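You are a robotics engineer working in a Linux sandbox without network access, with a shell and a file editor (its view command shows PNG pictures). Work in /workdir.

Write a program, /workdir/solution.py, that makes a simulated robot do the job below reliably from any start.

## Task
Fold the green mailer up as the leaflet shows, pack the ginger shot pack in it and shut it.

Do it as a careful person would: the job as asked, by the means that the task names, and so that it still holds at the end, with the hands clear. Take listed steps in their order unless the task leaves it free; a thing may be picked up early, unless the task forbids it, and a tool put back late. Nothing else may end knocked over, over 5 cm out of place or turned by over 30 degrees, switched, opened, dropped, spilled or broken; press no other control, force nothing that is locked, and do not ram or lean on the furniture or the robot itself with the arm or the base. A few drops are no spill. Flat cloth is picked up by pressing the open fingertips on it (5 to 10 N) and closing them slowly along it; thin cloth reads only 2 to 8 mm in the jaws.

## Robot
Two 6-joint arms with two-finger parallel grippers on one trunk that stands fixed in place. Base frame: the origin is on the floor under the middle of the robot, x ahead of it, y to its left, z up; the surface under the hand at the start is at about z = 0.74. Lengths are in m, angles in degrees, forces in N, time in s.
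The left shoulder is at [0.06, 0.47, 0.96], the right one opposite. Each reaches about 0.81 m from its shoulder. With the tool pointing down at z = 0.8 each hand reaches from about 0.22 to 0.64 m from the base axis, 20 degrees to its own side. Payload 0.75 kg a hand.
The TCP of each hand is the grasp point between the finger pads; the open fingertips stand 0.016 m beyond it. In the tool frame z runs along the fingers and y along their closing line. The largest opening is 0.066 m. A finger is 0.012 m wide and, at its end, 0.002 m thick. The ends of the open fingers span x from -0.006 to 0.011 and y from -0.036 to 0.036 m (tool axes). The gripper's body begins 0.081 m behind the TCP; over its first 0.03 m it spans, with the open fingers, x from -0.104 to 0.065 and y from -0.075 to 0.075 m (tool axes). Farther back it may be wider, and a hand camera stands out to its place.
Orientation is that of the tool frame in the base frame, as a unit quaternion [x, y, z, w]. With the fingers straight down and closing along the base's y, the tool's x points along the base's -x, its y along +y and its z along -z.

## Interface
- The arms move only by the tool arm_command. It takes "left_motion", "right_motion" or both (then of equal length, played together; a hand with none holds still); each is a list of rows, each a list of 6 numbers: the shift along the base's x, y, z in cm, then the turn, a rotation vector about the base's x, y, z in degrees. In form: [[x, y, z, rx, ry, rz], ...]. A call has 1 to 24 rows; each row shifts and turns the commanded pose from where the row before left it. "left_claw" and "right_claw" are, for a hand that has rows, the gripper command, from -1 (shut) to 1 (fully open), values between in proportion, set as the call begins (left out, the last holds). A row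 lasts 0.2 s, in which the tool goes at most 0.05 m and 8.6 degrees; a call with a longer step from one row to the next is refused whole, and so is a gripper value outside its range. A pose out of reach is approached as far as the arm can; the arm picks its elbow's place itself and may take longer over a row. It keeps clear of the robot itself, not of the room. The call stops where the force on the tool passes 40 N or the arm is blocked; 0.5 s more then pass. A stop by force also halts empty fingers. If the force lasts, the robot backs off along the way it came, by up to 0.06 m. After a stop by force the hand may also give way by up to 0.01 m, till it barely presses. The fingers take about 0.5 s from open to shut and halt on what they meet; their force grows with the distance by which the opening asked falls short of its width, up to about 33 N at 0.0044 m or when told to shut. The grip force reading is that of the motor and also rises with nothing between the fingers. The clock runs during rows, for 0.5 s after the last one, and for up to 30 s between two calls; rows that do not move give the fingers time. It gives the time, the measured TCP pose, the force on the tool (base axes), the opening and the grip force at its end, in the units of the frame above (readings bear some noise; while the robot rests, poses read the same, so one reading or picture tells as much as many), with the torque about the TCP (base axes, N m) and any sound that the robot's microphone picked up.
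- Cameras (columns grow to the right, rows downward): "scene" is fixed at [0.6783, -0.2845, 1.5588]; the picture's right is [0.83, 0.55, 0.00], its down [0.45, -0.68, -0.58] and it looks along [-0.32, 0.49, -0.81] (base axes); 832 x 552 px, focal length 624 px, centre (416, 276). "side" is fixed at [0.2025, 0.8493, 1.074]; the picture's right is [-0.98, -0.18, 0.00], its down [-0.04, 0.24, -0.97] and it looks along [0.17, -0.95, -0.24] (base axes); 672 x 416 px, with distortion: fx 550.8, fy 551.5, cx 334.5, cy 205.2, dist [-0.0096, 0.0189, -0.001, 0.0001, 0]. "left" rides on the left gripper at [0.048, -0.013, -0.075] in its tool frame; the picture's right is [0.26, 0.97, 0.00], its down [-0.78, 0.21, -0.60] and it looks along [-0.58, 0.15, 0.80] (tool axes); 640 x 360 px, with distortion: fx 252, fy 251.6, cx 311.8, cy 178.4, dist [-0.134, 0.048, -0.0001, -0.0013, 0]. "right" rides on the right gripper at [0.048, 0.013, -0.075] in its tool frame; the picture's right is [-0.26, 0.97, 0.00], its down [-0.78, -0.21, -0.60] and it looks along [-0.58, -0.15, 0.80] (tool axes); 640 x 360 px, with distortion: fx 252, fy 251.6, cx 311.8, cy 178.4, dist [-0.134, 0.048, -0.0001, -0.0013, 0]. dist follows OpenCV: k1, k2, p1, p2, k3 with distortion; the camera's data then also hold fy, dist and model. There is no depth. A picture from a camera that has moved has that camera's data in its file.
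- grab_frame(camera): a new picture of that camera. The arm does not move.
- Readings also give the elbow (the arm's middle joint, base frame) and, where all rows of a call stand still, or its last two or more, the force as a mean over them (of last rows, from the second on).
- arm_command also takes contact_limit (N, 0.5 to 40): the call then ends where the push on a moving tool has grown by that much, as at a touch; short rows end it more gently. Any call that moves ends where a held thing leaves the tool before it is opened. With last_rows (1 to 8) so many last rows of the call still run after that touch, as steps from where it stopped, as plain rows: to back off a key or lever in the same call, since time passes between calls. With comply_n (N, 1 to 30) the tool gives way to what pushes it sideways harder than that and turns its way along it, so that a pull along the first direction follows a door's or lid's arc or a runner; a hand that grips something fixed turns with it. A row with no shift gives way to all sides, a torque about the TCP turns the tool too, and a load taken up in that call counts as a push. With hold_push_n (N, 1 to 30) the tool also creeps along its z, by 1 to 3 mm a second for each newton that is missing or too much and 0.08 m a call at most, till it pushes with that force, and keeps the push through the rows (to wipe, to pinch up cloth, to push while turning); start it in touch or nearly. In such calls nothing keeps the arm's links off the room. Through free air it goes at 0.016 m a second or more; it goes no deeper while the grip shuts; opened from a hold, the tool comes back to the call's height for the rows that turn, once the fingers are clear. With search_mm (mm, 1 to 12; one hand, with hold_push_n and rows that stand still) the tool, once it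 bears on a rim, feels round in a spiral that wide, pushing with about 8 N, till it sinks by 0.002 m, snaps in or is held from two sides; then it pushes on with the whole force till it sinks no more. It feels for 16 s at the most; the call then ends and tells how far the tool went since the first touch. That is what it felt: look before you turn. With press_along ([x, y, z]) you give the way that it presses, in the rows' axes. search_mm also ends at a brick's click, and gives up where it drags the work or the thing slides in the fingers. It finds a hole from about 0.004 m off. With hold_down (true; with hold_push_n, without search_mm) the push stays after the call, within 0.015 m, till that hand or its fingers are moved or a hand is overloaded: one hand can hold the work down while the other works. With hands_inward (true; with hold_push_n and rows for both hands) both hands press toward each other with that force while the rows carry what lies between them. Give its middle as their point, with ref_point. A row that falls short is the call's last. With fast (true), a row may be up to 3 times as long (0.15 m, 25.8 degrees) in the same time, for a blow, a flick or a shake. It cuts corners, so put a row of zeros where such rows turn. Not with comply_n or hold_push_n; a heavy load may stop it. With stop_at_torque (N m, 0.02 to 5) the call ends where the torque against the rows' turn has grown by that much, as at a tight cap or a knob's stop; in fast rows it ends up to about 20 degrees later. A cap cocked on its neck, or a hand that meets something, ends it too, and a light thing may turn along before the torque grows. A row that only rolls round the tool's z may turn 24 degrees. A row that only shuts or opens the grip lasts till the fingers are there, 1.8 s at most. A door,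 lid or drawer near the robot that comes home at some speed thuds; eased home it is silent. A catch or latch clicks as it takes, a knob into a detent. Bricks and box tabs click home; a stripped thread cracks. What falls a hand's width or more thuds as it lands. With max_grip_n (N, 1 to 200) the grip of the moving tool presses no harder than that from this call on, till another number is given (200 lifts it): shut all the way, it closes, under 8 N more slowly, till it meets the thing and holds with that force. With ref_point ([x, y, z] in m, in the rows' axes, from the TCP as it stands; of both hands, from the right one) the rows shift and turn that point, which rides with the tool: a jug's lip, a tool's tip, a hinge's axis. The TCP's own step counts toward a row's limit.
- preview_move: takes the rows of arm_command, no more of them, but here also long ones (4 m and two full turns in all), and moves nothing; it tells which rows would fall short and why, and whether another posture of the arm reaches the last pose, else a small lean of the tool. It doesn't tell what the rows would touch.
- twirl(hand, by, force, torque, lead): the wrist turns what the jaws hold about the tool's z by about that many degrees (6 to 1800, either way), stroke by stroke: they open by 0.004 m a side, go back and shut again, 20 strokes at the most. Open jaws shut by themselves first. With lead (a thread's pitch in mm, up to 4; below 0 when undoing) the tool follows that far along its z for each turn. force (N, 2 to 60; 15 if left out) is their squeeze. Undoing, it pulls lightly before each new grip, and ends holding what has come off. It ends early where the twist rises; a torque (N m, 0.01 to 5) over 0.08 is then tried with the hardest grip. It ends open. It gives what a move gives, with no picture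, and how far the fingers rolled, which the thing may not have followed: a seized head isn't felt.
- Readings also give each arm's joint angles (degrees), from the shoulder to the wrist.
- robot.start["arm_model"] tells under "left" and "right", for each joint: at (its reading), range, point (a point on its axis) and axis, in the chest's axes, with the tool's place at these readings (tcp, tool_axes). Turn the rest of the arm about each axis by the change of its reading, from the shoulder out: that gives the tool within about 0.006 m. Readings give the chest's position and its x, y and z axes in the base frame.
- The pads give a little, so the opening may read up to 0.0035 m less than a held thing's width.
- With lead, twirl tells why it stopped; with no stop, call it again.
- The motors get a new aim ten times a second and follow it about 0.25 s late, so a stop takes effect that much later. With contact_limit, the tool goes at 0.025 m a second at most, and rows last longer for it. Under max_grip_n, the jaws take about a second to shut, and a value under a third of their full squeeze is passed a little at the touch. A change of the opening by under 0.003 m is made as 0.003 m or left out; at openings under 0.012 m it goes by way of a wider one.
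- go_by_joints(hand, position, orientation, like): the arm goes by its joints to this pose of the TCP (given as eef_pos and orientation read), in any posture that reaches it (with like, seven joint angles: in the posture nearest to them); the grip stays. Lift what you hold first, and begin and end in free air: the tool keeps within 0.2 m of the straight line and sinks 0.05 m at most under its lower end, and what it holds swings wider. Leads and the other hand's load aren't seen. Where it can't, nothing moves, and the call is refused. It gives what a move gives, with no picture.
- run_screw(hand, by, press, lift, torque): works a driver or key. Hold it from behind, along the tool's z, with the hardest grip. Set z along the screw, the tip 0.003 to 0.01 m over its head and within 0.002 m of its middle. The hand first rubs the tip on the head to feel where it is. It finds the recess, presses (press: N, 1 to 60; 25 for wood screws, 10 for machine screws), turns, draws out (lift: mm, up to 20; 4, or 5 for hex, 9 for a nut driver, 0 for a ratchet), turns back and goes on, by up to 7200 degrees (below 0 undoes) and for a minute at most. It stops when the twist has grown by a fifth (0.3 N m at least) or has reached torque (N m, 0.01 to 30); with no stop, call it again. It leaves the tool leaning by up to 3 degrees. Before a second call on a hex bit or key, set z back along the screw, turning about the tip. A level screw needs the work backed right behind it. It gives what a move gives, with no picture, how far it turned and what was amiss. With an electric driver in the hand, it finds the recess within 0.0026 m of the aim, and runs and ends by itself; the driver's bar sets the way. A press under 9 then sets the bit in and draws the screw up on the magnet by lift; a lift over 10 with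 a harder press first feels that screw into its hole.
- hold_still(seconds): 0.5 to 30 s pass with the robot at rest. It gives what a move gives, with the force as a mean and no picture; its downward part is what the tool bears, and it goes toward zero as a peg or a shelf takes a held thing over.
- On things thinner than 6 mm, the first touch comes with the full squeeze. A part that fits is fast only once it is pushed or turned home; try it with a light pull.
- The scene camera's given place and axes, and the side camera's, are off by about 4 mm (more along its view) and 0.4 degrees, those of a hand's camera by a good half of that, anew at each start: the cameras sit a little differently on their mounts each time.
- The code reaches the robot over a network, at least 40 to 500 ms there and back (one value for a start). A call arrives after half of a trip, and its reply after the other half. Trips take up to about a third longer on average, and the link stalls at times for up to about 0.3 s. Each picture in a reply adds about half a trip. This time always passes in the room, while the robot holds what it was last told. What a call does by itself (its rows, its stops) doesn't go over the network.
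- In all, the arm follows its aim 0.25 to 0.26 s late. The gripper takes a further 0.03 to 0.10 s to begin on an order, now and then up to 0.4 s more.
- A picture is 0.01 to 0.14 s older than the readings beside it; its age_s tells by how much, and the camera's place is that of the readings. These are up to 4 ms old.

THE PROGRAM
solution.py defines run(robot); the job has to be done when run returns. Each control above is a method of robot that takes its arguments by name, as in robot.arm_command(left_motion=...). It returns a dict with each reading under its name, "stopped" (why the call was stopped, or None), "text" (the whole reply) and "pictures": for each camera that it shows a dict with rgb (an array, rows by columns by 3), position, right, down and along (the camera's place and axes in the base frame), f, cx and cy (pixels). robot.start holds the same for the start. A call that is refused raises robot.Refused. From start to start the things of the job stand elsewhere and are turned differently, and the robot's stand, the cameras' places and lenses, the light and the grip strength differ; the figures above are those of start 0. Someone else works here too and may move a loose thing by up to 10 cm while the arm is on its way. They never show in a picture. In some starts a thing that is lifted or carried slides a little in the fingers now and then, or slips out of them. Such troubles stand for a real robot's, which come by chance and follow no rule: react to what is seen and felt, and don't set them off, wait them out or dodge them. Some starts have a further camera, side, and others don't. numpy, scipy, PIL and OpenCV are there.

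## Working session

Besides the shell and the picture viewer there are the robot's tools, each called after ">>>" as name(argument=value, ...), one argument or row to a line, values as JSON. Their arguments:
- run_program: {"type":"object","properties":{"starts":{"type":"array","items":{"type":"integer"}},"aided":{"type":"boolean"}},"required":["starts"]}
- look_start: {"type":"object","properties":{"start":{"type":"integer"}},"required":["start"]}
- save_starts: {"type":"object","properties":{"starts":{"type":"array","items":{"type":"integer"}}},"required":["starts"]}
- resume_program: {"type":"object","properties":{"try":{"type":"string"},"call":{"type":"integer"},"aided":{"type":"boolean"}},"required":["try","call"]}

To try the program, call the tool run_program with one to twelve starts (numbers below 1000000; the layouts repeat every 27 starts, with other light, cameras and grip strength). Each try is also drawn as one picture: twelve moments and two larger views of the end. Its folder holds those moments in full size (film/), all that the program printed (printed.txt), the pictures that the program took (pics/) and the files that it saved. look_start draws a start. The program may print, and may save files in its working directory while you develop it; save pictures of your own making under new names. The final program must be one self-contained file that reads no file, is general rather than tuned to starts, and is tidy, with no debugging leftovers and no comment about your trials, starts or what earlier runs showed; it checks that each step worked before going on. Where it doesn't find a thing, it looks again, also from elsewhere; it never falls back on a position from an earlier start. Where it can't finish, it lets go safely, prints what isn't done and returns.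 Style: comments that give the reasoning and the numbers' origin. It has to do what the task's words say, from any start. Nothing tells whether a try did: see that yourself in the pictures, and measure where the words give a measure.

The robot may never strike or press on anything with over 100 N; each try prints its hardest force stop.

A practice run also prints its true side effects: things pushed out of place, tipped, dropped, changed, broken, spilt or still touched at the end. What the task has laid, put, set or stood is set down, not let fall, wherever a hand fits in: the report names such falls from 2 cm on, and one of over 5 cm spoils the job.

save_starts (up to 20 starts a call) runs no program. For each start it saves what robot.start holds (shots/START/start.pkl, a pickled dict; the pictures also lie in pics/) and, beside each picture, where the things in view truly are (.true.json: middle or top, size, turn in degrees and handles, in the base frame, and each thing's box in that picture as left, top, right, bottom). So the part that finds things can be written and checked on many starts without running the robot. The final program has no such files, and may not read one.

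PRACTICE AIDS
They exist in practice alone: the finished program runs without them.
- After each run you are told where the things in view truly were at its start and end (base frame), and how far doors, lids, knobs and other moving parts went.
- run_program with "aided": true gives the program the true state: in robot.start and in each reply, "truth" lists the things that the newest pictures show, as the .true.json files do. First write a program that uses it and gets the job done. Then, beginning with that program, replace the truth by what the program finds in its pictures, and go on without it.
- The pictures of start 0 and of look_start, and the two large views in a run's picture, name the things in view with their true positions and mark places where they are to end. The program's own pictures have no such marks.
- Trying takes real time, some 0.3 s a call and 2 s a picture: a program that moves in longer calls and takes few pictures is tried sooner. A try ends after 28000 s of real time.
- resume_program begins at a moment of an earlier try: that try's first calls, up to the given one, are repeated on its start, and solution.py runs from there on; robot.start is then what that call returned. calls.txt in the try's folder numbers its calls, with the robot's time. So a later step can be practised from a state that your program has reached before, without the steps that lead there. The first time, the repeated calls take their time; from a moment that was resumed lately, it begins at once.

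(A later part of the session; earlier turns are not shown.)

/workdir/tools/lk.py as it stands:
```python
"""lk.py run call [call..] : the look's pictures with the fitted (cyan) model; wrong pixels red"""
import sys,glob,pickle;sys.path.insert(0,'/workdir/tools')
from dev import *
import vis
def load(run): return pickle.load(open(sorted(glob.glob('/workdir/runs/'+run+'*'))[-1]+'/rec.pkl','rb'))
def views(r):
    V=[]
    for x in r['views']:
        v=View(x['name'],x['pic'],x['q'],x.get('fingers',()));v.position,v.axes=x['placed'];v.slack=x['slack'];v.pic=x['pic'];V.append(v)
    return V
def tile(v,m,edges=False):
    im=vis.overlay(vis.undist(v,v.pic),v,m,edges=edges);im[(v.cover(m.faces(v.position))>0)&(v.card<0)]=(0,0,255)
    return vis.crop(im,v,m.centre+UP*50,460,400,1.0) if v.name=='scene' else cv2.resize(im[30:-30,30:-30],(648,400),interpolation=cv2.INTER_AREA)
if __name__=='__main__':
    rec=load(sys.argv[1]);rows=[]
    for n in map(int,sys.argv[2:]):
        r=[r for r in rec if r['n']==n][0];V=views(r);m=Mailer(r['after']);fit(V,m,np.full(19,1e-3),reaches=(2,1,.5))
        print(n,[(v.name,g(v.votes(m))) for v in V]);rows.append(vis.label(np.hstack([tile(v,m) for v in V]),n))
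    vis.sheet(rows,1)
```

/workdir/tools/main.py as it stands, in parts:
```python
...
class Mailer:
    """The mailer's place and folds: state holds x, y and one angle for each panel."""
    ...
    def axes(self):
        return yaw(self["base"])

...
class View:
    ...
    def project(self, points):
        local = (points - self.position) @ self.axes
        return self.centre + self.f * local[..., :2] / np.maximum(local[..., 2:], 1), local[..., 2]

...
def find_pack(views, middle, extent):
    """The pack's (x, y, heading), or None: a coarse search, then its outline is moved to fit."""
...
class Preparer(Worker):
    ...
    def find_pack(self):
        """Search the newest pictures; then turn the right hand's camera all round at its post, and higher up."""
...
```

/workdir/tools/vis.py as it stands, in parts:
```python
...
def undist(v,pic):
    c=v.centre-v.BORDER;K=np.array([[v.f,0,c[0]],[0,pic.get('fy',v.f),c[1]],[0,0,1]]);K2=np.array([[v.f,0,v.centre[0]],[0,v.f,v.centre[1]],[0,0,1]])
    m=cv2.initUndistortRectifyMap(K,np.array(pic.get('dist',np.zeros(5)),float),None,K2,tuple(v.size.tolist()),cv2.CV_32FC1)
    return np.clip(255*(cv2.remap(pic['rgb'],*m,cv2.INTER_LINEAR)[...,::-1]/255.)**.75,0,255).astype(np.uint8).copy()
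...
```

```bash
cd /workdir; awk '/def put_pack_in/{f=1} f' src/p6_folds.py; cat src/p7_job.py
```

```text
    def put_pack_in(self):
        """Set the pack down in the middle of the box, and take it again for as long as it lies askew."""
        def at(x, y, z, turn=0, push=0):
            # The hand is tilted towards the front, since the lid stands where the gripper's body would be.
            R = self.mailer.axes @ yaw(turn) @ expm(rad([0, 15 / grasp[2, 2], 0])) @ yaw(-90) @ grasp
            return Pose(self.mailer.centre + self.mailer.axes @ vec(x, y, z) - R @ TIP, R, -UP * push)

        def set_down(y):
            self.move(RIGHT, at(-3, y, 31, push=3), step=4, touching=True)
            self.release_pack(61)
            self.move(RIGHT, at(-8, y, 48), at(-16, y, 90))

        grasp = tool(0, 0, 0)
        if self.pack_in_box():
            self.enter(RIGHT, at(-16, -150, 100), opening=FULL)
        else:
            grasp, beyond = self.take_pack()
            # It goes round the lid, and is only lifted as far as the wall needs: it may slip.
            outwards = max(215 - self.where(RIGHT)[1], 0)
            self.move(RIGHT, self.now(RIGHT, UP * 22), step=8, **HELD)
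            self.move(RIGHT, self.now(RIGHT, UP * 25), self.now(RIGHT, (0, outwards, 25)), at(-10, -215, 75),
                      at(-10, -170, 92), at(-10, beyond, 92), step=20, **HELD)
            self.move(RIGHT, at(-9, beyond, 52), at(-5, beyond, 44), step=8, **HELD)
            set_down(beyond)
        grasp = tool(0, 0, 0)
        # The lid's wings will come down 9 mm from the pack's ends, the tuck flap 20 mm before it.
        for leeway in (4.5, 5.5, 7):
            self.move(RIGHT, at(-20, -35, 100), opening=FULL)
            self.look()
            seen = find_pack(self.views[1:2], self.mailer.pose[:2], (48, 64))
            if seen is None:
                raise Trouble("the pack is not seen in the box")
            x, y, _ = vec(*(seen - self.mailer.pose)[:2], 0) @ self.mailer.axes
            turn = wrap(seen[2] - self.mailer["base"] - 90, 180)
            self.packed = x > -14 and abs(y) + 0.4 * abs(turn) < leeway
            if self.packed:
                break
            x = min(x, 1)       # farther back the hand would push the lid
            self.move(RIGHT, at(x - 16, y, 90, turn), at(x - 6, y, 48, turn), at(x, y, 31, turn), step=8, touching=True)
            self.grip(RIGHT, 0, still=8, max_grip_n=10)
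            middle = -self.where(RIGHT)[1] - y
            self.move(RIGHT, at(x, y, 38, turn), at(-3, middle, 38), step=4, touching=True)
            set_down(middle)
        self.move(RIGHT, at(-16, -150, 100))

    def hold_tuck(self, hand):
        """Hold the mailer by the upright tuck flap: that steadies the lid while a wing is folded."""
        R = tool(0, 22, 90)

        def at(y, z, push=0):
            return self.at(hand, (55, y, z), R, force=-UP * push)

        self.hover(hand, lambda: self.at(hand, (55, 170, 170), tool(0, 35, 90)), 33)
        self.move(hand, at(102, 175), step=25, turn=8)
        self.move(hand, at(32, 172), at(-8, 142))
        self.move(hand, at(-8, 142), opening=0, still=3, touching=True)
        if not 0.5 < self.arms[hand].opening < 8:
            raise Trouble("the tuck flap is not between the fingers")
        self.move(hand, at(-8, 142, 15))
        self.look()

    def release_tuck(self, hand):
        R = tool(0, 22, 90)
        self.lean(hand, NO_FORCE)
        self.move(hand, self.at(hand, (55, 0, 150), R), opening=33, still=2)
        self.move(hand, self.at(hand, (55, 40, 172), R), self.at(hand, (55, 115, 180), R), step=25)

    def squeeze_wing(self, hand):
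        """Push the wing round with the finger behind it, then squeeze it flat onto the lid."""
        R, crease = tool(0, 85, 90), vec(55.5, 77.2, 118)

        def at(opening, x, y, force=(0, 0)):
            return self.at(hand, crease + (x, y, 0), R, vec(3, np.sign(-R[0, 1]) * opening / 2, 16), vec(*force, 0))

        self.enter(hand, at(36, 18, 65), opening=36)
        self.move(hand, at(36, 18, 25))
        self.move(hand, at(36, -10, 27, (-2, 0)), at(36, -26, 24, (-2, -1)), at(36, -33, 12, (-1, -2)),
                  at(36, -30, 0, (0, -2)), at(36, -28, -6, (0, -2)), step=6)
        self.move(hand, at(27, -23, -10, (0, -2)), at(27, -22, -27, (0, -1)), opening=27, step=6)
        self.move(hand, at(0, -1.5, -27), opening=0, still=3, touching=True)
        if not 4 < self.arms[hand].opening < 10:
            raise Trouble(f"the {hand} wing is not flat on the lid between the fingers")

    def release_wing(self, hand, opening):
        self.grip(hand, opening, still=2)
        self.move(hand, self.now(hand, (0, 75, 5)))
        self.expect(hand + " wing", 102, 3)

    def fold_left_wing(self):
        self.hold_tuck(RIGHT)
        self.squeeze_wing(LEFT)
        self.wait(5)
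        self.release_wing(LEFT, 50)
        self.release_tuck(RIGHT)

    def on_lid(self, angle, lean, finger, opening, up, out, force=(0, 0), y=-30):
        """The left hand's front (1) or back (-1) finger at a point that turns with the lid round its crease."""
        turn, R = expm(rad([0, -angle, 0])), tool(0, 22, 90)
        return self.at(LEFT, vec(WALL_X, 0, 49.5) + turn @ vec(out, y, up), expm(rad([0, -lean, 0])) @ R,
                       vec(3, finger * np.sign(-R[0, 1]) * opening / 2, 16), -turn @ vec(force[0], 0, force[1]))

    def fold_right_wing(self):
        """While the right hand holds wing and lid, the left bends the tuck flap.

        The lid has no catch: the flap has to spring against the front wall to hold it. So the flap
        is bent no farther than it needs to get in.
        """
        def on_tuck(x, z, lean_x, force=(0, 0), y=-30):
            R = tool(lean_x, 22, 90)
            return self.at(LEFT, (55.5 + x, y, 151 + z), R, vec(3, np.sign(-R[0, 1]) * 17, 16), vec(force[0], 0, force[1]))

        self.hold_tuck(LEFT)
        self.squeeze_wing(RIGHT)
        self.lean(RIGHT, (0, 0, -6))
        self.release_tuck(LEFT)
        self.move(LEFT, on_tuck(22, 32, -12, y=115), on_tuck(22, 27, -12), step=20, opening=34)
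        self.move(LEFT, on_tuck(-10, 29, -12, (-3, 0)), on_tuck(-28, 26, -12, (-4, -2)), on_tuck(-35, 14, -8, (-2, -3)),
                  on_tuck(-31, 0, -3, (0, -5)), on_tuck(-27, -9, 0, (0, -5)), step=6)
        self.expect("tuck", 64, 10)
        self.wait(5)
        self.move(LEFT, on_tuck(-28, 10, 0), on_tuck(-28, 38, 0), on_tuck(-28, 38, 0, y=160), step=20)
        self.release_wing(RIGHT, 40)

    def shut_lid(self):
        """One finger keeps the tuck flap bent, the other lies behind the lid and takes it down."""
        def cage(angle, up=92, force=(0.5, 5), y=-30):
            lean, = lookup(angle, [(0, 0), (40, 13), (55, 20), (74, 35)])
            return self.on_lid(angle, lean, 1, 34, up, -26, force, y)

        def slope():
            return self.mailer["lid"] + self.mailer["back"] - 90

        # The right fingertips stand behind the back wall, in line with the push of closing. They come
        # from aslant, so that the gripper's body stays beside the mailer.
        R = tool(24, 44, 45)
        self.enter(RIGHT, self.at(RIGHT, (80, 160, 90), R), opening=0)
        self.hover(LEFT, lambda: cage(slope(), 140, (0, 0), 160), 34)
        self.move(RIGHT, self.at(RIGHT, (70, 75, 30), R))
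        self.move(RIGHT, self.at(RIGHT, (56, 55, 22), R, leading(R, heading(180), tip_corners())), step=8, touching=True)
        self.move(LEFT, cage(slope(), 140, (0, 0)), step=25)
        self.move(LEFT, cage(slope(), 120, (0, 0)), cage(slope(), 105, (0, 4)), cage(slope(), 92, (0, 5)), step=5)
        self.move(LEFT, *map(cage, np.linspace(slope(), 74, 8)[1:]), step=6)
        self.move(LEFT, self.on_lid(76, 12, -1, 34, 76, 1.5, (2, 0)))
        self.press_lid(5)
        self.move(RIGHT, self.at(RIGHT, (70, 75, 30), R), self.at(RIGHT, (80, 160, 90), R))

    def press_lid(self, seconds):
        """One finger presses the lid home, the other stands clear before the front wall."""
        for angle, push in ((82, 3), (88, 5), (91, 12)):
            self.move(LEFT, self.on_lid(angle, 5, -1, 42, 77, 1.5, (push, 0)), step=4, still=3, opening=42)
        self.expect("lid", 88, 10)
        self.expect("tuck", 90, 7)
        self.wait(seconds)
        self.move(LEFT, self.on_lid(88, 5, -1, 42, 77, 11), self.on_lid(88, 5, -1, 42, 77, 70))

    def press_lid_again(self):
        angle = self.mailer["lid"]
        self.hover(LEFT, lambda: self.on_lid(angle, 5, -1, 42, 77, 70), 42)
        self.move(LEFT, self.on_lid(angle, 5, -1, 42, 77, 10))
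        self.press_lid(12)


# ---------------------------------------------------------------- the job

# A stage: what it is called, the mailer's place for it, the step, whether it is done, and the folds it changes.
Stage = namedtuple("Stage", "what place step done folds")


class Job(Folder):
    """Runs the folds in the leaflet's order, each until it is seen to be done."""

    def back_off(self):
        """Take both hands out the way they went in, the last to move first; a carried pack goes back to its place."""
        for hand in sorted(SIDE, key=lambda hand: hand != self.last_moved):
            arm = self.arms[hand]
            trail, arm.trail = arm.trail, []
            if trail:
                # The last move may have been stopped or blocked on its way.
                postures, opening = trail[-1]
                trail[-1] = postures[:1 + np.argmin(norm(np.array(postures) - arm.q, axis=1))], opening
            for postures, opening in trail[::-1]:
                with suppress(Trouble):
                    if opening > arm.claw:
                        self.grip(hand, opening)
                    self.play({hand: [(q, NO_FORCE) for q in postures[::-1]]}, still=0, touching=True)
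            with suppress(Trouble):
                self.grip(hand, max(arm.claw, min(arm.opening + 10, FULL)), max_grip_n=200)
                # From above the lid, the way out stays above it.
                _, y, z = self.where(hand)
                up = max((205 if z > 160 else 90) - z, 0)
                self.move(hand, self.now(hand, UP * up), self.now(hand, (0, max(190 - y, 0), up)))

    def stand_by(self):
        """Both hands go to their posts and look; if the mailer is not seen, they look again from higher up."""
        self.leave(LEFT, RIGHT)
        try:
            self.look(shift=8)
        except Trouble:
            self.move_together({hand: [self.now(hand, (-30, 20, 70))] for hand in SIDE})
            self.look(shift=12)
            self.leave(LEFT, RIGHT)

    def bring(self, place):
        """Put the pack out of the way, and the mailer at a working place unless it is near enough."""
        for _ in range(7):
            if not self.packed:
                self.find_pack()
            aside = None if self.pack_in_box() else self.parking_place()
            if aside is not None:
                self.park_pack(aside)
            elif norm(self.mailer.pose[:2] - place[:2]) < 14 and abs(self.mailer["base"] - place[2]) < 6.5:
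                return
            elif self.mailer["lid"] > 20:       # it hides the front wall, by which the mailer is carried
                return
            elif self.mailer["front"] < 60:
                self.drag_blank(place)
            else:
                self.carry(place)
                self.stand_by()
        raise Trouble("the mailer could not be slid to its place")

    def attempt(self, stage, tries=4):
        for _ in range(tries):
            if stage.done():
                return
            try:
                if stage.place is not None:
                    self.bring(stage.place)
                stage.step()
            except Trouble as trouble:
                print(f"While {stage.what}: {trouble}.")
                self.back_off()
                for name in stage.folds:
                    self.expect(name, self.mailer[name], 20)
            self.stand_by()
        if not stage.done():
            raise Trouble(f"{stage.what} did not succeed")

    def stages(self):
        def fold(what, place, step, least, *folds):
            return Stage(what, place, step, lambda: min(self.mailer[name] for name in folds) >= least, folds)

        def ears(hand):
            return fold(f"folding the {hand} ears", FOR_SIDES, lambda: self.fold_ears(hand), 60,
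                        hand + " front ear", hand + " back ear")

        def side(hand, place):
            return Stage(f"locking the {hand} side wall", place, lambda: self.fold_side(hand), lambda: hand in self.locked,
                         (hand + " outer", hand + " top"))

        return [
            Stage("laying the blank out", self.for_walls, lambda: self.calibrate(SECOND_SURVEY),
                  lambda: len(self.calibration.blanks) > 1, ()),
            fold("folding the front wall", self.for_walls, self.fold_front, 72, "front"),
            fold("raising the back wall", self.for_walls, self.start_back, 25, "back"),
            fold("folding the back wall", self.for_walls, self.fold_back, 74, "back"),
            ears(LEFT),
            ears(RIGHT),
            side(RIGHT, FOR_SIDES),
            side(LEFT, FOR_LID),
            Stage("putting the pack in", FOR_LID, self.put_pack_in, lambda: self.packed, ()),
            fold("folding the left wing", FOR_LID, self.fold_left_wing, 85, "left wing"),
            fold("folding the right wing and the tuck flap", FOR_LID, self.fold_right_wing, 45, "tuck", "right wing"),
            fold("shutting the lid", FOR_LID, self.shut_lid, 70, "lid"),
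            fold("pressing the lid home", None, self.press_lid_again, 86, "lid"),
        ]


def run(robot):
    job = Job(robot)
    try:
        job.get_ready()
        for stage in job.stages():
            job.attempt(stage)
        print("The mailer is folded, packed and shut.")
    except (Trouble, robot.Refused) as trouble:
        job.back_off()
        left = [stage.what for stage in job.stages() if not stage.done()]
        print(f"Stopped: {trouble}. Not done: {', '.join(left)}.")
```

```bash
cd /workdir; sed -n 1,95p src/p3_vision.py; sed -n 158,248p src/p3_vision.py; cat /tmp/pk.py
```

```text
# ---------------------------------------------------------------- vision

class View:
    """A picture without distortion, its pixels sorted by colour, and where it was taken from."""

    BORDER = 50     # room for the corners, which move outwards as the distortion goes

    def __init__(self, name, picture, q=None, fingers=()):
        self.name, self.q, self.f = name, q, picture["f"]
        self.given = (np.array(picture["position"]) * 1000,
                      nearest_rotation(np.column_stack([picture[k] for k in ("right", "down", "along")])))
        self.position, self.axes = self.given
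        self.slack = np.ones(6)
        # The robot's pixel coordinates begin at a pixel's corner, OpenCV's at its middle.
        centre = vec(picture["cx"], picture["cy"]) - 0.5
        self.centre = centre + self.BORDER
        before = np.array([[self.f, 0, centre[0]], [0, picture.get("fy", self.f), centre[1]], [0, 0, 1]])
        after = np.array([[self.f, 0, self.centre[0]], [0, self.f, self.centre[1]], [0, 0, 1]])
        self.size = np.array(picture["rgb"].shape[1::-1]) + 2 * self.BORDER
        maps = cv2.initUndistortRectifyMap(before, np.array(picture.get("dist", np.zeros(5)), float), None,
                                           after, tuple(self.size.tolist()), cv2.CV_32FC1)
        rgb = cv2.remap(cv2.GaussianBlur(picture["rgb"].astype(np.float32), (0, 0), 0.8), *maps, cv2.INTER_LINEAR)
        # A hand's own fingers shine with the wood's colour, so they are blacked out.
        for finger in fingers:
            rgb[self.hull(finger)] = 0
        self.sort_colours(rgb)

    def sort_colours(self, rgb):
        """Colours are told by log(G/R) and log(B/G), counted from the wood's to cancel the cast.

        There the card lies at (0.65, 0.05), the pack's yellow at (0, -0.75) and all greys at
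        (0.2, 0.25). Dark grey is the robot, which may hide anything and so counts for nothing.
        """
        logs = np.log(rgb + 6)
        a, b, light = logs[..., 1] - logs[..., 0] + 0.28, logs[..., 2] - logs[..., 1] + 0.39, rgb[..., 1]
        for radius in (0.15, 0.1):
            wood = (np.hypot(a, b) < radius) & (light > 35)
            if wood.sum() > 3000:
                a, b = a - np.median(a[wood]), b - np.median(b[wood])
        wood_light = np.median(light[wood]) if wood.sum() > 3000 else 110
        green = (a > 0.4) & (light > 14)
        self.wood = (np.abs(a) < 0.13) & (np.abs(b) < 0.16) & (light > 22)
        self.yellow = (b < -0.28) & (a < 0.3) & (light > 25)
        white = ~green & (b > 0.12) & (light > wood_light * 1.1)
        self.card = green.astype(np.int8) - (self.wood | white)
        self.pack = 2 * self.yellow.astype(np.int8) + white - 2 * (self.wood | green).astype(np.int8)
        self.find_edges(a, rgb[..., 1] - rgb[..., 0])

    def find_edges(self, chroma, excess):
        """Where card meets wood or white, to a fraction of a pixel, with the outward normals."""
        contours = cv2.findContours((chroma > 0.36).astype(np.uint8), cv2.RETR_LIST, cv2.CHAIN_APPROX_NONE)[0]
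        pixels = np.vstack([c[::2, 0] for c in contours if len(c) > 25] + [np.zeros((1, 2), int)])
        smooth = cv2.GaussianBlur(chroma, (0, 0), 1.5)
        normals = -np.stack(np.gradient(smooth)[::-1], -1)[pixels[:, 1], pixels[:, 0]]
        normals /= norm(normals, axis=1)[:, None] + 1e-9
        across = (pixels[:, None] + normals[:, None] * np.arange(-4, 4.1, 0.5)[:, None]).transpose(2, 0, 1)[::-1]
        kind = map_coordinates(self.card, across, order=0)
        good = (kind[:, :3] > 0).all(1) & (kind[:, -3:] < 0).all(1)
        # G - R mixes linearly in a blurred edge, so its mean across the edge tells where that is.
        profile = map_coordinates(excess, across, order=1)
        inside, outside = profile[:, :3].mean(1, keepdims=True), profile[:, -3:].mean(1, keepdims=True)
        share = np.clip((profile - outside) / np.maximum(inside - outside, 1), 0, 1)
        self.edges = (pixels + normals * (share.sum(1, keepdims=True) / 2 - 4.25))[good]
        self.normals = normals[good]

    def project(self, points):
        local = (points - self.position) @ self.axes
        return self.centre + self.f * local[..., :2] / np.maximum(local[..., 2:], 1), local[..., 2]

    def sample(self, image, points):
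        """The image's value at each point; zero outside the picture."""
        pixels, depth = self.project(points)
        pixels = np.clip(np.round(pixels), 0, self.size - 1).astype(int)
        return image[pixels[..., 1], pixels[..., 0]] * (depth > 5)

    def cover(self, faces):
        """The pixels that these faces cover."""
        mask = np.zeros(self.size[::-1], np.uint8)
        for face in faces:
            pixels, depth = self.project(face)
            if (depth > 10).sum() > 2:
                cv2.fillPoly(mask, [np.round(pixels[depth > 10] * 16).astype(np.int32)], 1, shift=4)
        return mask

    def hull(self, points):
        """The pixels that a convex body covers."""
        pixels, depth = self.project(points)
        mask = np.zeros(self.size[::-1], np.uint8)
        if depth.min() > 10:
            cv2.fillConvexPoly(mask, cv2.convexHull(np.round(pixels * 16).astype(np.int32)), 1, shift=4)
        return mask > 0

    def votes(self, mailer):
        """How many pixels under the model speak for it, and how many against."""
        under = self.card[self.cover(mailer.faces(self.position)) > 0]
    return Mailer(guess.state + x[:n]), np.linalg.inv(H)


def search(score, middle, extent, step, rounds=4):
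    """The (x, y, turn) with the best score: a grid, then finer grids round its best point."""
    best, extent, step = np.array(middle, float), np.array(extent, float), np.array(step, float)
    for _ in range(rounds):
        xs, ys, turns = (c + s * np.arange(-int(e / s), int(e / s) + 1) for c, e, s in zip(best, extent, step))
        shifts = np.array([(x, y, 0) for x in xs for y in ys])
        scores = np.array([score(shifts, turn) for turn in turns])
        i, j = np.unravel_index(scores.argmax(), scores.shape)
        best, extent, step = vec(*shifts[j, :2], turns[i]), step * 1.01, step / 2
    return best


def find_mailer(views, mailer, extent):
    """Slide the mailer, folded as it is, to where it covers most card and least wood."""
    points = mailer.at((0, 0, 0)).points()[::3]

    def score(shifts, turn):
        placed = shifts[:, None] + points @ yaw(turn).T
        return sum(view.sample(view.card, placed).sum(1) for view in views)

    return mailer.at(search(score, mailer.pose, extent, (16, 16, 10)))


def doubt(views, mailer):
    """The share of bare wood under the model; 1 if hardly any card is there. White may be print or pack."""
    card = wood = 0
    for view in views:
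        faces = mailer.faces(view.position)
        # From very near, the card's brown cut edge fills much of the picture and would pass for wood.
        if norm(np.vstack(faces) - view.position, axis=1).min() > 55:
            under = view.cover(faces) > 0
            card, wood = card + np.count_nonzero(view.card[under] > 0), wood + np.count_nonzero(view.wood[under])
    return wood / (card + wood) if card > 2000 else 1.0


def sweep_creases(views, mailer, spread):
    """Try each crease whose angle is in doubt over its range, and keep what the pixels favour."""
    best = Mailer(mailer.state)
    for name, sigma in zip(list(PANELS)[1:], spread):
        if sigma >= 8:
            trials = []
            for change in np.linspace(-3, 3, 19):
                best[name] = max(mailer[name] + change * sigma, 0)
                card, other = sum(view.votes(best) for view in views)
                trials.append((card - other - 15 * change ** 2, best[name]))
            best[name] = max(trials)[1]
    return best


def pack_points(spacing):
    """Points of the pack, without the pale strip low on its long sides, which looks like wood."""
    xs, ys = (np.linspace(-1, 1, int(size / spacing) + 2) * size / 2 for size in PACK_SIZE[:2])
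    return np.array([p for x in xs for y in ys for p in ((x, y, PACK_SIZE[2]), (x, y, 11), (x, y / 2, 0))]) + UP * TABLE


def pack_cover(view, pose):
    return view.hull(pack_points(200) @ yaw(pose[2]).T + vec(*pose[:2], 0))


def find_pack(views, middle, extent):
    """The pack's (x, y, heading), or None: a coarse search, then its outline is moved to fit."""
    points = pack_points(20)

    def score(shifts, turn):
        placed = shifts[:, None] + points @ yaw(turn).T
        return sum((2 * view.sample(view.yellow, placed).astype(int) - view.sample(view.wood, placed)).sum(1)
                   for view in views)

    def overlap(pose):
        return sum(view.pack[pack_cover(view, pose)].sum() for view in views)

    pose = search(score, (*middle, 0), (*extent, 90), (16, 16, 15), rounds=2)
    best = overlap(pose)
    for step in (6, 6, 6, 3, 3, 3, 1.5, 1.5, 0.7, 0.7):
        # Along, across, round its middle and round either end.
        for along, across, turn in np.array([(1, 0, 0), (0, 1, 0), (0, 0, 1), (0, 0.5, 0.5), (0, 0.5, -0.5)]) * step:
            move = yaw(pose[2]) @ vec(along, across, turn)
            best, pose = max((best, pose), *((overlap(p), p) for p in (pose + move, pose - move)), key=lambda pair: pair[0])
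    # Seen whole, over half of the pack is yellow and next to nothing in its outline is wood.
    for view in views:
        mask = pack_cover(view, pose)
        if mask.sum() > 300 and view.yellow[mask].mean() > 0.35 and view.wood[mask].mean() < 0.2:
            return pose
    return None


Sample = namedtuple("Sample", "view blank position axes whiten")

import sys,glob;sys.path.insert(0,'/workdir/tools')
from lk import *
for d in sorted(glob.glob('/workdir/runs/067*')+glob.glob('/workdir/runs/071*')):
    run=d.split('/')[-1]
    rec=pickle.load(open(d+'/rec.pkl','rb'))
    rs=[r for r in rec if r['stage']=='putting the pack in' and r['pack'] and norm(np.array(r['pack']['centre'][:2])*1000-r['true'][:2])<50]
    for r in rs:
        V=views(r);m=Mailer(r['after']);fit(V,m,np.full(19,1e-3),reaches=(2,1,.5));t=Mailer(r['true']);c=np.array(r['pack']['centre'])*1000
        out=[f"{run} {r['n']} {r['tag'][:8]} true {f1(((c-t.centre)@t.axes)[:2])} {wrap(r['pack']['yaw']-t['base']-90,180):.0f} merr {f1(((t.pose+r['off']-m.pose)*[1,1,0]@m.axes)[:2])}"]
        for name,vs in (('L',V[:1]),('R',V[1:2]),('LR',V[:2]),('all',V)):
            s=find_pack(vs,m.pose[:2],(48,64))
            out.append(f"{name} {f1((vec(*(s-m.pose)[:2],0)@m.axes)[:2])}" if s is not None else f'{name} -')
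        print(*out)
```

```bash
cd /workdir; cat src/p1_geometry.py; cat src/p4_worker.py
```

```text
"""Fold a roll-end mailer from its flat blank, put the ginger shot pack in it and shut it.

Lengths are in mm, angles in degrees (joint angles in radians), forces in N.

The mailer is modelled as 17 stiff panels on creases, and that model is fitted to the outline
of the green card in the pictures. The flat blank first serves as a calibration target, since
the fingertips lie up to 2 cm from where the motors read them. Then one hand holds the card
down while the other folds it, in the leaflet's order. Every fold is looked at afterwards and
is made again if it did not take.

Folds are written in the mailer's frame: X towards the lid, Y to its left, z up from the table.
They are written for the left hand and mirrored for the right, so Y points to the hand's side.
"""
from collections import namedtuple
from contextlib import suppress

import cv2
import numpy as np
from numpy.linalg import norm
from scipy.ndimage import map_coordinates
from scipy.optimize import least_squares
from scipy.spatial import cKDTree

LEFT, RIGHT = "left", "right"
SIDE = {LEFT: 1, RIGHT: -1}
OTHER = {LEFT: RIGHT, RIGHT: LEFT}
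TABLE = 740.0
UP = np.array([0.0, 0.0, 1.0])
DOWN = np.diag([-1.0, 1.0, -1.0])
rad, deg = np.radians, np.degrees


class Trouble(Exception):
    """A step cannot be finished as planned."""


class OutOfReach(Trouble):
    """No posture of the arm reaches a pose."""


# ---------------------------------------------------------------- rotations

def vec(*values):
    return np.array(values, float)


def expm(rotation_vector):
    return cv2.Rodrigues(np.asarray(rotation_vector, float))[0]


def logm(R):
    v = vec(R[2, 1] - R[1, 2], R[0, 2] - R[2, 0], R[1, 0] - R[0, 1]) / 2
    cosine = (np.trace(R) - 1) / 2
    if cosine < -0.99:
        return cv2.Rodrigues(R)[0][:, 0]
    return v * np.arctan2(norm(v), cosine) / max(norm(v), 1e-12)


def from_quaternion(q):
    v = np.asarray(q[:3], float)
    return expm(v / max(norm(v), 1e-12) * 2 * np.arctan2(norm(v), q[3]))


def nearest_rotation(M):
    u, _, v = np.linalg.svd(M)
    return u @ v


def yaw(angle):
    return expm(UP * rad(angle))


def heading(angle):
    return vec(np.cos(rad(angle)), np.sin(rad(angle)), 0)


def wrap(angle, period=360):
    return (angle + period / 2) % period - period / 2


def tool(lean_x, lean_y, x_heading):
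    """Fingers down, the wrist leaning towards +X and +Y, the tool's x along the heading."""
    return expm(rad([-lean_y, lean_x, 0])) @ yaw(x_heading - 180) @ DOWN


def lookup(key, table):
    """Interpolate the other columns of a table by its first."""
    columns = np.array(table, float).T
    return [np.interp(key, columns[0], column) for column in columns[1:]]


# ---------------------------------------------------------------- the mailer

Panel = namedtuple("Panel", "parent pivot axis outline")
CARD = 2.9          # thickness; the creases lie in the middle of it
WALL_X = 52.5       # the creases of the front and back walls
PACK_SIZE = vec(125, 54, 36)


def blank_panels():
    """The blank as measured in close pictures. The base's 'crease' is its turn on the table."""
    def symmetric(half):
        return half + [(x, -y) for x, y in half[::-1]]

    panels = {
        "base": Panel(None, (0, 0), UP, symmetric([(52.5, 88.2), (-52.5, 88.2)])),
        "front": Panel("base", (-52.5, 0), vec(0, 1, 0), symmetric(
            [(-52.5, 85), (-100.3, 85), (-100.3, 10.5), (-92.8, 7.5), (-89.8, 0.5)])),
        "back": Panel("base", (52.5, 0), vec(0, -1, 0), symmetric([(100.6, 85), (52.5, 85)])),
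        "lid": Panel("back", (100.6, 0), vec(0, -1, 0), symmetric([(202.3, 77.2), (100.6, 77.2)])),
        "tuck": Panel("lid", (202.3, 0), vec(0, -1, 0), symmetric(
            [(244.2, 52), (242.7, 60), (238.3, 66.5), (232, 70.8), (224, 72.4), (202.3, 72.4)])),
    }
    ear = [(98, 85), (96, 108.5), (81.7, 132.6), (59, 132.6), (56, 129), (56, 85)]
    for hand, side in SIDE.items():
        for name, parent, crease, outline in (
                ("back ear", "back", 85, ear),
                ("front ear", "front", 85, [(-x, y) for x, y in ear[::-1]]),
                ("outer", "base", 88.2, [(53.5, 88.2), (53.5, 136.2), (-53.5, 136.2), (-53.5, 88.2)]),
                ("top", hand + " outer", 136.2, [(50.3, 136.2), (49.8, 143.1), (-49.8, 143.1), (-50.3, 136.2)]),
                ("inner", hand + " top", 143.1, [(49.8, 143.1), (46.3, 187.7), (-46.3, 187.7), (-49.8, 143.1)]),
                ("wing", "lid", 77.2, [(194.7, 77.2), (180.9, 115.4), (146, 115.4), (125.4, 104),
                                       (112.7, 94.6), (105.2, 84.5), (102, 77.2)])):
            outline = [(x, y * side) for x, y in outline[::side]]
            panels[f"{hand} {name}"] = Panel(parent, (0, crease * side), vec(side, 0, 0), outline)
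    return panels


def rim(outline, spacing):
    """Points along an anticlockwise outline, corners included, and its direction at each."""
    corners = np.c_[outline, np.full(len(outline), CARD / 2)]
    points, directions = [], []
    for a, b in zip(corners, np.roll(corners, -1, 0)):
        count = int(norm(b - a) / spacing) + 1
        points += list(np.linspace(a, b, count, endpoint=False))
        directions += [(b - a) / norm(b - a)] * count
    return np.array(points), np.array(directions)


def ancestors(name):
    return [name] + ancestors(PANELS[name].parent) if name else []


PANELS = blank_panels()
INDEX = {name: i for i, name in enumerate(PANELS)}
PIVOTS = np.array([(*panel.pivot, CARD / 2) for panel in PANELS.values()])
AXES = np.array([panel.axis for panel in PANELS.values()])
MOVED_BY = np.array([[crease in ancestors(name) for crease in PANELS] for name in PANELS])
RIMS = [rim(panel.outline, 3) for panel in PANELS.values()]
OWNER = np.concatenate([[i] * len(points) for i, (points, _) in enumerate(RIMS)])


class Mailer:
    """The mailer's place and folds: state holds x, y and one angle for each panel."""

    def __init__(self, state=None):
        self.state = np.zeros(2 + len(PANELS)) if state is None else np.array(state, float)

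    def __getitem__(self, name):
        return self.state[2 + INDEX[name]]

    def __setitem__(self, name, angle):
        self.state[2 + INDEX[name]] = angle

    @property
    def pose(self):
        return self.state[:3].copy()

    @property
    def centre(self):
        return vec(*self.state[:2], TABLE)

    @property
    def axes(self):
        return yaw(self["base"])

    def at(self, pose):
        return Mailer([*pose, *self.state[3:]])

    def frames(self):
        R, t = np.empty((len(PANELS), 3, 3)), np.empty((len(PANELS), 3))
        for i, panel in enumerate(PANELS.values()):
            j = INDEX.get(panel.parent)
            R0, t0 = (np.eye(3), self.centre) if j is None else (R[j], t[j])
            turn = expm(panel.axis * rad(self.state[2 + i]))
            R[i], t[i] = R0 @ turn, t0 + R0 @ (PIVOTS[i] - turn @ PIVOTS[i])
        return R, t

    def faces(self, eye):
        """For each panel, the rim of the face that is turned to the eye."""
        return [points @ R.T + t + R[:, 2] * np.sign(R[:, 2] @ (eye - t)) * CARD / 2
                for (points, _), R, t in zip(RIMS, *self.frames())]

    def points(self):
        """Points spread over all panels."""
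        return np.vstack([face.mean(0) + (face[::4] - face.mean(0)) * scale
                          for face in self.faces(self.centre + UP * 500) for scale in (0.95, 0.55)])


# ---------------------------------------------------------------- moving and looking

Pose = namedtuple("Pose", "p R force")      # of a TCP in the base frame, with the force it exerts
Fit = namedtuple("Fit", "doubt mailer spread")
NO_FORCE = np.zeros(3)


class Worker:
    """Moves the hands relative to the mailer and keeps track of it."""

    REACH = 590     # shoulder to wrist; the links add up to 606

    def __init__(self, robot):
        self.robot = robot
        self.arms = {hand: Arm(robot.start, hand) for hand in SIDE}
        self.calibration = Calibration(self.arms)
        self.mailer = Mailer().at((340, 40, 0))
        self.spread = np.full(len(PANELS) - 1, 0.3)     # how well each crease's angle is known
        self.views, self.clicks, self.last_moved = [], 0, RIGHT

    def call(self, name, **arguments):
        reply = getattr(self.robot, name)(**arguments)
        self.clicks += str(reply.get("heard", "")).count("click")
        if name != "grab_frame":
            for arm in self.arms.values():
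                arm.read(reply)
        return reply

    def wait(self, seconds):
        self.call("hold_still", seconds=seconds)

    def at(self, hand, point, R, ref=TIP, force=NO_FORCE, frame=None):
        """The pose that puts the tool's point ref at a point of the mailer's (mirrored) frame."""
        frame = frame or self.mailer
        mirror = np.diag([1.0, SIDE[hand], 1.0])
        axes = frame.axes @ mirror
        return Pose(frame.centre + axes @ (np.asarray(point, float) - R @ ref), axes @ R @ mirror, axes @ force)

    def where(self, hand, ref=TIP):
        """Where the tool's point ref has truly got to, in the mailer's (mirrored) frame."""
        mirror = np.diag([1.0, SIDE[hand], 1.0])
        p, R = self.arms[hand].true(self.arms[hand].q)
        return mirror @ self.mailer.axes.T @ (p + R @ mirror @ ref - self.mailer.centre)

    def now(self, hand, shift=NO_FORCE, force=NO_FORCE):
        """The pose last aimed for, shifted and with another force."""
        p, R = self.arms[hand].true(self.arms[hand].goal)
        axes = self.mailer.axes @ np.diag([1.0, SIDE[hand], 1.0])
        return Pose(p + axes @ shift, R, axes @ force)

    def reaches(self, hand, poses, spare=22):
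        """Whether the arm gets to these poses with neither its elbow nor its wrist straight."""
        arm = self.arms[hand]
        try:
            postures = [arm.posture(p, R) for p, R, _ in poses]
        except OutOfReach:
            return False
        return all(arm.stretch(q) < self.REACH - spare and q[4] > rad(16) for q in postures)

    def clears(self, poses, mailer):
        """Whether the gripper's body stays off the card in these poses."""
        card = cKDTree(np.vstack([mailer.points(), *mailer.faces(mailer.centre + UP * 500)]))
        return all(card.query(BODY @ R.T + p)[0].min() > 25 for p, R, _ in poses)

    def move(self, hand, *poses, **options):
        self.move_together({hand: poses}, **options)

    def move_together(self, paths, step=15, turn=5, **options):
        """Straight lines through the poses, in rows of at most step mm, turn degrees and 4 N."""
        last = {hand: Pose(*self.arms[hand].true(self.arms[hand].goal), self.arms[hand].force) for hand in paths}
        joints = {hand: [(self.arms[hand].goal, None)] for hand in paths}
        for targets in zip(*paths.values()):
            changes = [(b.p - a.p, logm(b.R @ a.R.T), b.force - a.force) for a, b in zip(last.values(), targets)]
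            count = max(int(np.ceil(max(norm(p) / step, deg(norm(r)) / turn, norm(f) / 4, 0.5))) for p, r, f in changes)
            for hand, (p, r, f) in zip(paths, changes):
                arm, a = self.arms[hand], last[hand]
                for t in np.arange(1, count + 1) / count:
                    q = arm.check(arm.solve(a.p + p * t, expm(r * t) @ a.R, joints[hand][-1][0]))
                    joints[hand].append((q, a.force + f * t))
            last = dict(zip(paths, targets))
        self.play({hand: path[1:] for hand, path in joints.items()}, **options)

    def swing(self, poses, **options):
        """Go joint by joint through free air: the way to roll a wrist the long way round."""
        goals = {hand: self.arms[hand].posture(pose.p, pose.R) for hand, pose in poses.items()}
        count = 1 + int(max((deg(np.abs(q - self.arms[hand].goal)) / [3, 3, 4, 7, 7, 8]).max()
                            for hand, q in goals.items()))
        self.play({hand: [(q, NO_FORCE) for q in np.linspace(self.arms[hand].goal, goal, count + 1)[1:]]
                   for hand, goal in goals.items()}, **options)

    def play(self, paths, opening=None, still=1, touching=False, carrying=False, **options):
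        """Send joint paths as rows. Only moves that end touching nothing teach the arms' filters."""
        begun = {hand: self.arms[hand].goal for hand in paths}
        self.last_moved = next(iter(paths))
        steps = list(zip(*paths.values()))
        rows = []
        for step in steps + steps[-1:] * still:
            row = np.array([self.arms[hand].row(*target) for hand, target in zip(paths, step)])
            parts = 1 + int(max(norm(row[:, :3], axis=1).max() / 4.9, norm(row[:, 3:], axis=1).max() / 8.5))
            rows += [row / parts] * parts
        for hand, path in paths.items():
            arm = self.arms[hand]
            if opening is not None:
                arm.claw, options[hand + "_claw"] = opening, opening / FULL * 2 - 1
            arm.trail.append(([begun[hand]] + [q for q, _ in path], arm.claw))
        for chunk in np.array_split(np.round(rows, 5), -(-len(rows) // 24)):
            motions = {hand + "_motion": chunk[:, i].tolist() for i, hand in enumerate(paths)}
            stopped = self.call("arm_command", **motions, **options)["stopped"]
            if stopped:
                # A stop takes the push out of both arms, also of the one that holds the work.
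                holding = {hand: (arm.goal, arm.force) for hand, arm in self.arms.items() if hand not in paths}
                for arm in self.arms.values():
                    arm.restart()
                if "left the tool" not in stopped:
                    raise Trouble(stopped)
                if carrying:
                    self.arms[RIGHT].trail = []
                    raise Trouble("the pack has slipped out of the fingers")
                # Card that was only leaning on both fingers has come free: go on from here.
                for hand, (q, force) in holding.items():
                    self.play({hand: [(q, force * share) for share in (0.3, 0.65, 1)]}, touching=True)
                nearest = np.argmin([sum(norm(q - self.arms[hand].q) for hand, (q, _) in zip(paths, step))
                                     for step in steps])
                return self.play({hand: path[nearest:] for hand, path in paths.items()}, None, still, True)
        for hand in paths:
            arm = self.arms[hand]
            # The arm gives about 1.5 mm for each newton, so this is noticed well before a force stop.
            if arm.astray() > 15:
                raise Trouble(f"the {hand} hand has not got to where it was sent")
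            if not touching and not arm.force.any():
                arm.learn(np.abs(arm.goal - begun[hand]).max())
                _, y, z = self.where(hand)
                if z > 170 or y > 150 and z > 55:
                    arm.trail = []

    def grip(self, hand, opening, still=3, **options):
        """Set the fingers and give them time, letting go of any push."""
        self.move(hand, self.now(hand), opening=opening, still=still, touching=True, **options)

    def lean(self, hand, force):
        self.move(hand, self.now(hand, force=vec(*force)), touching=True)

    def post(self, hand, R=None):
        """Where a hand waits beside the mailer: clear of every fold, its camera on the work."""
        p, watching, _ = self.at(hand, (-10, 205, 135), tool(0, 18, 90), frame=self.mailer.at((*self.mailer.pose[:2], 0)))
        R = watching if R is None else R
        return Pose(p + (watching - R) @ TIP, R, NO_FORCE)

    def enter(self, hand, *poses, opening=None):
        """From its post: turn the hand there, then go in."""
        self.swing({hand: self.post(hand, poses[0].R)}, opening=opening)
        self.move(hand, *poses, step=28, turn=7)

    def leave(self, *hands):
        self.move_together({hand: [self.post(hand, self.now(hand).R)] for hand in hands}, step=28)
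        self.swing({hand: self.post(hand) for hand in hands}, opening=FULL)

    def picture(self, name):
        picture = self.call("grab_frame", camera=name)["pictures"][name]
        arm = self.arms.get(name)
        view = View(name, picture, arm.q, arm.fingers()) if arm else View(name, picture)
        view.position, view.axes = self.calibration.camera(view)
        view.slack = Calibration.SLOP * (2 if name in SIDE and self.arms[name].force.any() else 0.7)
        return view

    def expect(self, name, angle, spread):
        self.mailer[name], self.spread[INDEX[name] - 1] = angle, spread

    def look(self, shift=4):
        """Fit the mailer to new pictures; it is expected within about shift mm of where it was.

        If that fits badly, it may have been moved; if that is not it either, any fold may have changed.
        """
        self.views = views = [self.picture(name) for name in (LEFT, RIGHT, "scene")]
        placed = [(view.position, view.axes) for view in views]
        best = Fit(1, self.mailer, self.spread)
        for extent, loose, enough in (((2 * shift, 2 * shift, 0), 0, 0.025), ((130, 130, 45), 0, 0.05), ((30, 30, 10), 15, 0)):
            for view, place in zip(views, placed):
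                view.position, view.axes = place
            spread = np.maximum(self.spread, loose)
            guess = find_mailer(views, self.mailer.at(best.mailer.pose), extent) if extent[0] > 8 else self.mailer
            mailer, covariance = fit(views, guess, np.r_[shift, shift, shift / 2, spread], sweep_creases(views, guess, spread))
            left = np.maximum(2 * np.sqrt(np.diag(covariance))[3:len(mailer.state)], 1.5)
            found = Fit(doubt(views, mailer), mailer, np.minimum(spread, left))
            if found.doubt < best.doubt * 0.6:
                best = found
            if best.doubt < enough:
                break
        if best.doubt > 0.12:
            raise Trouble("the mailer is not seen as it should be")
        self.mailer, self.spread = best.mailer, best.spread
```

```bash
cd /workdir; cat tools/lk.py; python3 /tmp/pk.py 2>&1 | cut -c1-200
```

```text
"""lk.py run call [call..] : the look's pictures with the fitted (cyan) model; wrong pixels red"""
import sys,glob,pickle;sys.path.insert(0,'/workdir/tools')
from dev import *
import vis
def load(run): return pickle.load(open(sorted(glob.glob('/workdir/runs/'+run+'*'))[-1]+'/rec.pkl','rb'))
def views(r):
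    V=[]
    for x in r['views']:
        v=View(x['name'],x['pic'],x['q'],x.get('fingers',()));v.position,v.axes=x['placed'];v.slack=x['slack'];v.pic=x['pic'];V.append(v)
    return V
def tile(v,m,edges=False):
    im=vis.overlay(vis.undist(v,v.pic),v,m,edges=edges);im[(v.cover(m.faces(v.position))>0)&(v.card<0)]=(0,0,255)
    return vis.crop(im,v,m.centre+UP*50,460,400,1.0) if v.name=='scene' else cv2.resize(im[30:-30,30:-30],(648,400),interpolation=cv2.INTER_AREA)
if __name__=='__main__':
    rec=load(sys.argv[1]);rows=[]
    for n in map(int,sys.argv[2:]):
        r=[r for r in rec if r['n']==n][0];V=views(r);m=Mailer(r['after']);fit(V,m,np.full(19,1e-3),reaches=(2,1,.5))
        print(n,[(v.name,g(v.votes(m))) for v in V]);rows.append(vis.label(np.hstack([tile(v,m) for v in V]),n))
    vis.sheet(rows,1)
067_start13 647 put_pack true 3.6,-2.2 -0 merr -0.1,1.3 L 6.1,-36.1 R 5.8,-0.5 LR 6.0,-0.5 all 5.3,-0.5
067_start13 653 stand_by true 3.5,-2.3 0 merr 0.2,0.4 L 4.6,-38.5 R 5.9,35.7 LR 5.1,-3.0 all 5.2,-8.5
067_start19 510 put_pack true 3.0,4.1 -0 merr 0.0,-0.1 L 0.2,-39.8 R 4.0,5.8 LR 4.1,5.7 all 4.0,5.5
067_start19 520 put_pack true -0.2,-3.2 0 merr -0.1,-0.5 L -2.0,-40.7 R 0.6,-1.5 LR 0.7,-1.8 all 0.7,-1.5
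067_start19 526 stand_by true -0.0,-3.1 0 merr -0.3,-1.5 L -1.9,-43.5 R -2.7,34.0 LR -1.6,1.4 all -1.5,-2.6
067_start3 534 put_pack true 4.4,0.8 -1 merr -0.8,-0.6 L 3.2,-40.0 R 4.9,1.7 LR 4.5,1.0 all 4.1,1.0
067_start3 540 stand_by true 4.4,0.6 -1 merr -0.2,-1.6 L 2.6,-42.5 R 1.8,33.5 LR 3.4,-0.0 all 3.5,-7.5
067_start5 507 put_pack true 5.1,-3.6 -1 merr 0.8,1.4 L 6.6,-33.1 R 7.4,-0.8 LR 7.2,-0.7 all 7.4,-0.7
067_start5 513 stand_by true 5.1,-3.7 -1 merr 0.4,0.5 L 7.0,-38.6 R 7.4,36.7 LR 7.0,2.7 all 6.4,-5.5
071_start1 527 put_pack true 3.4,-1.4 -1 merr -2.1,-0.7 L -0.1,-39.7 R 2.9,-0.2 LR 2.8,-0.2 all 2.3,0.5
071_start1 533 stand_by true 3.4,-1.3 -1 merr -0.8,-1.1 L 1.2,-42.0 R 1.3,38.6 LR 1.8,0.9 all 1.8,9.2
071_start10 558 put_pack true 2.6,-1.1 -0 merr -1.0,-0.6 L 0.8,-39.2 R 3.6,1.1 LR 3.5,0.7 all 3.5,0.4
071_start10 564 stand_by true 2.6,-1.0 0 merr -0.3,-1.8 L 1.2,-37.8 R 0.3,39.5 LR 1.7,-0.1 all 1.8,-13.1
071_start22 650 put_pack true 4.6,1.5 1 merr -0.0,0.7 L 7.4,-36.6 R 6.4,4.2 LR 6.3,3.8 all 6.3,3.8
071_start22 656 stand_by true 4.6,1.5 1 merr -0.2,0.3 L 6.0,-35.5 R 6.6,40.2 LR 5.8,-0.4 all 5.8,-0.5
071_start25 512 put_pack true 5.4,-0.2 0 merr -0.9,-0.9 L 3.0,-37.6 R 5.1,2.0 LR 5.2,1.5 all 4.9,1.4
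071_start25 518 stand_by true 5.4,-0.4 0 merr -0.8,-1.7 L 2.8,-39.5 R 1.6,35.3 LR 2.9,-2.2 all 3.6,-14.2
071_start4 634 put_pack true 4.6,-3.0 -0 merr -0.4,0.1 L 1.9,-37.6 R 5.0,-0.5 LR 4.2,-1.9 all 4.6,-1.6
071_start4 640 stand_by true 4.5,-2.9 0 merr -0.3,-0.5 L 2.9,-41.3 R 3.6,38.4 LR 3.6,1.9 all 4.2,-0.8
071_start6 603 put_pack true 5.4,4.2 0 merr 0.2,1.3 L 7.8,-35.1 R 6.9,6.3 LR 6.9,6.2 all 6.7,5.5
071_start6 613 put_pack true -1.0,-5.2 0 merr -0.1,1.2 L 1.4,-36.5 R 0.4,-2.2 LR 0.4,-2.2 all 0.4,-2.7
071_start6 619 stand_by true -1.2,-5.3 0 merr 0.3,-0.8 L 1.6,-39.7 R 1.0,35.4 LR -0.2,-1.8 all 0.9,-16.6
071_start8 539 put_pack true 4.2,-2.9 -0 merr -0.5,-0.2 L 1.3,-41.0 R 4.5,-0.5 LR 4.5,-1.5 all 4.5,-1.5
071_start8 545 stand_by true 4.2,-3.1 -1 merr -0.4,-0.6 L 0.5,-42.9 R 3.3,35.3 LR 2.8,0.4 all 3.2,2.4
071_start9 537 put_pack true 2.3,2.8 -1 merr -1.1,0.7 L -0.2,-34.4 R 3.3,4.8 LR 3.0,4.9 all 2.7,4.9
071_start9 547 put_pack true -0.9,-5.2 -0 merr -1.4,0.5 L -3.9,-36.9 R -0.0,-2.8 LR -0.8,-3.2 all -0.7,-3.5
071_start9 553 stand_by true -1.0,-5.4 -0 merr -0.2,-1.3 L -2.1,-40.4 R -2.7,33.6 LR -1.8,-2.3 all -1.2,-3.7
```

```bash
cd /workdir; cat > /tmp/pk2.py <<'E'
import sys,glob;sys.path.insert(0,'/workdir/tools')
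from lk import *
rows=[]
for run,n in (('071_start9',537),('071_start6',613),('071_start22',650),('071_start1',527)):
    rec=load(run); r=[r for r in rec if r['n']==n][0]
    V=views(r);m=Mailer(r['after']);fit(V,m,np.full(19,1e-3),reaches=(2,1,.5));t=Mailer(r['true']);c=np.array(r['pack']['centre'])*1000
    v=V[1]
    im=vis.undist(v,v.pic).copy()
    rel=(c-t.centre)@t.axes
    print(r['pack'],rel)
    pose=vec(*(m.centre+m.axes@rel)[:2],r['pack']['yaw']-t['base']+m['base'])
    s=find_pack(V[1:2],m.pose[:2],(48,64))
    K=3
    big=cv2.resize(im,None,fx=K,fy=K,interpolation=cv2.INTER_CUBIC)
    for p,col,dz in ((pose,(255,255,0),2.9),(s,(0,0,255),0)):
        P=np.array([(x*62.5,y*27,36+dz+TABLE) for x,y in((1,1),(1,-1),(-1,-1),(-1,1))])@yaw(p[2]).T+vec(*p[:2],0)
        px,_=v.project(P);cv2.polylines(big,[np.round((px+.5)*K).astype(np.int32)],True,col,1)
    cx,cy=(px.mean(0)*K).astype(int)
    rows.append(big[max(cy-330,0):max(cy-330,0)+660,max(cx-400,0):max(cx-400,0)+800])
cv2.imwrite('view/a.png',np.vstack([np.hstack(rows[:2]),np.hstack(rows[2:])]))
E
python3 /tmp/pk2.py
```

```text
{'name': 'ginger shot pack', 'centre': [0.346, 0.001, 0.761], 'size': [0.125, 0.054, 0.036], 'yaw': 91.0, 'tilt': 0, 'foot_top_z': [0.743, 0.779]} [ 2.3  2.8 21. ]
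{'name': 'ginger shot pack', 'centre': [0.35, -0.01, 0.761], 'size': [0.125, 0.054, 0.036], 'yaw': -88.0, 'tilt': 0, 'foot_top_z': [0.743, 0.779]} [-1.  -5.2 21. ]
{'name': 'ginger shot pack', 'centre': [0.354, -0.003, 0.761], 'size': [0.125, 0.054, 0.036], 'yaw': -89.0, 'tilt': 0, 'foot_top_z': [0.743, 0.779]} [ 4.6  1.5 21. ]
{'name': 'ginger shot pack', 'centre': [0.517, -0.212, 0.758], 'size': [0.125, 0.054, 0.036], 'yaw': 45.0, 'tilt': 0, 'foot_top_z': [0.74, 0.776]} [ 150.7 -207.    18. ]Traceback (most recent call last):
  File "/tmp/pk2.py", line 16, in <module>
    P=np.array([(x*62.5,y*27,36+dz+TABLE) for x,y in((1,1),(1,-1),(-1,-1),(-1,1))])@yaw(p[2]).T+vec(*p[:2],0)
                                                                                        ~^^^
TypeError: 'NoneType' object is not subscriptable
```

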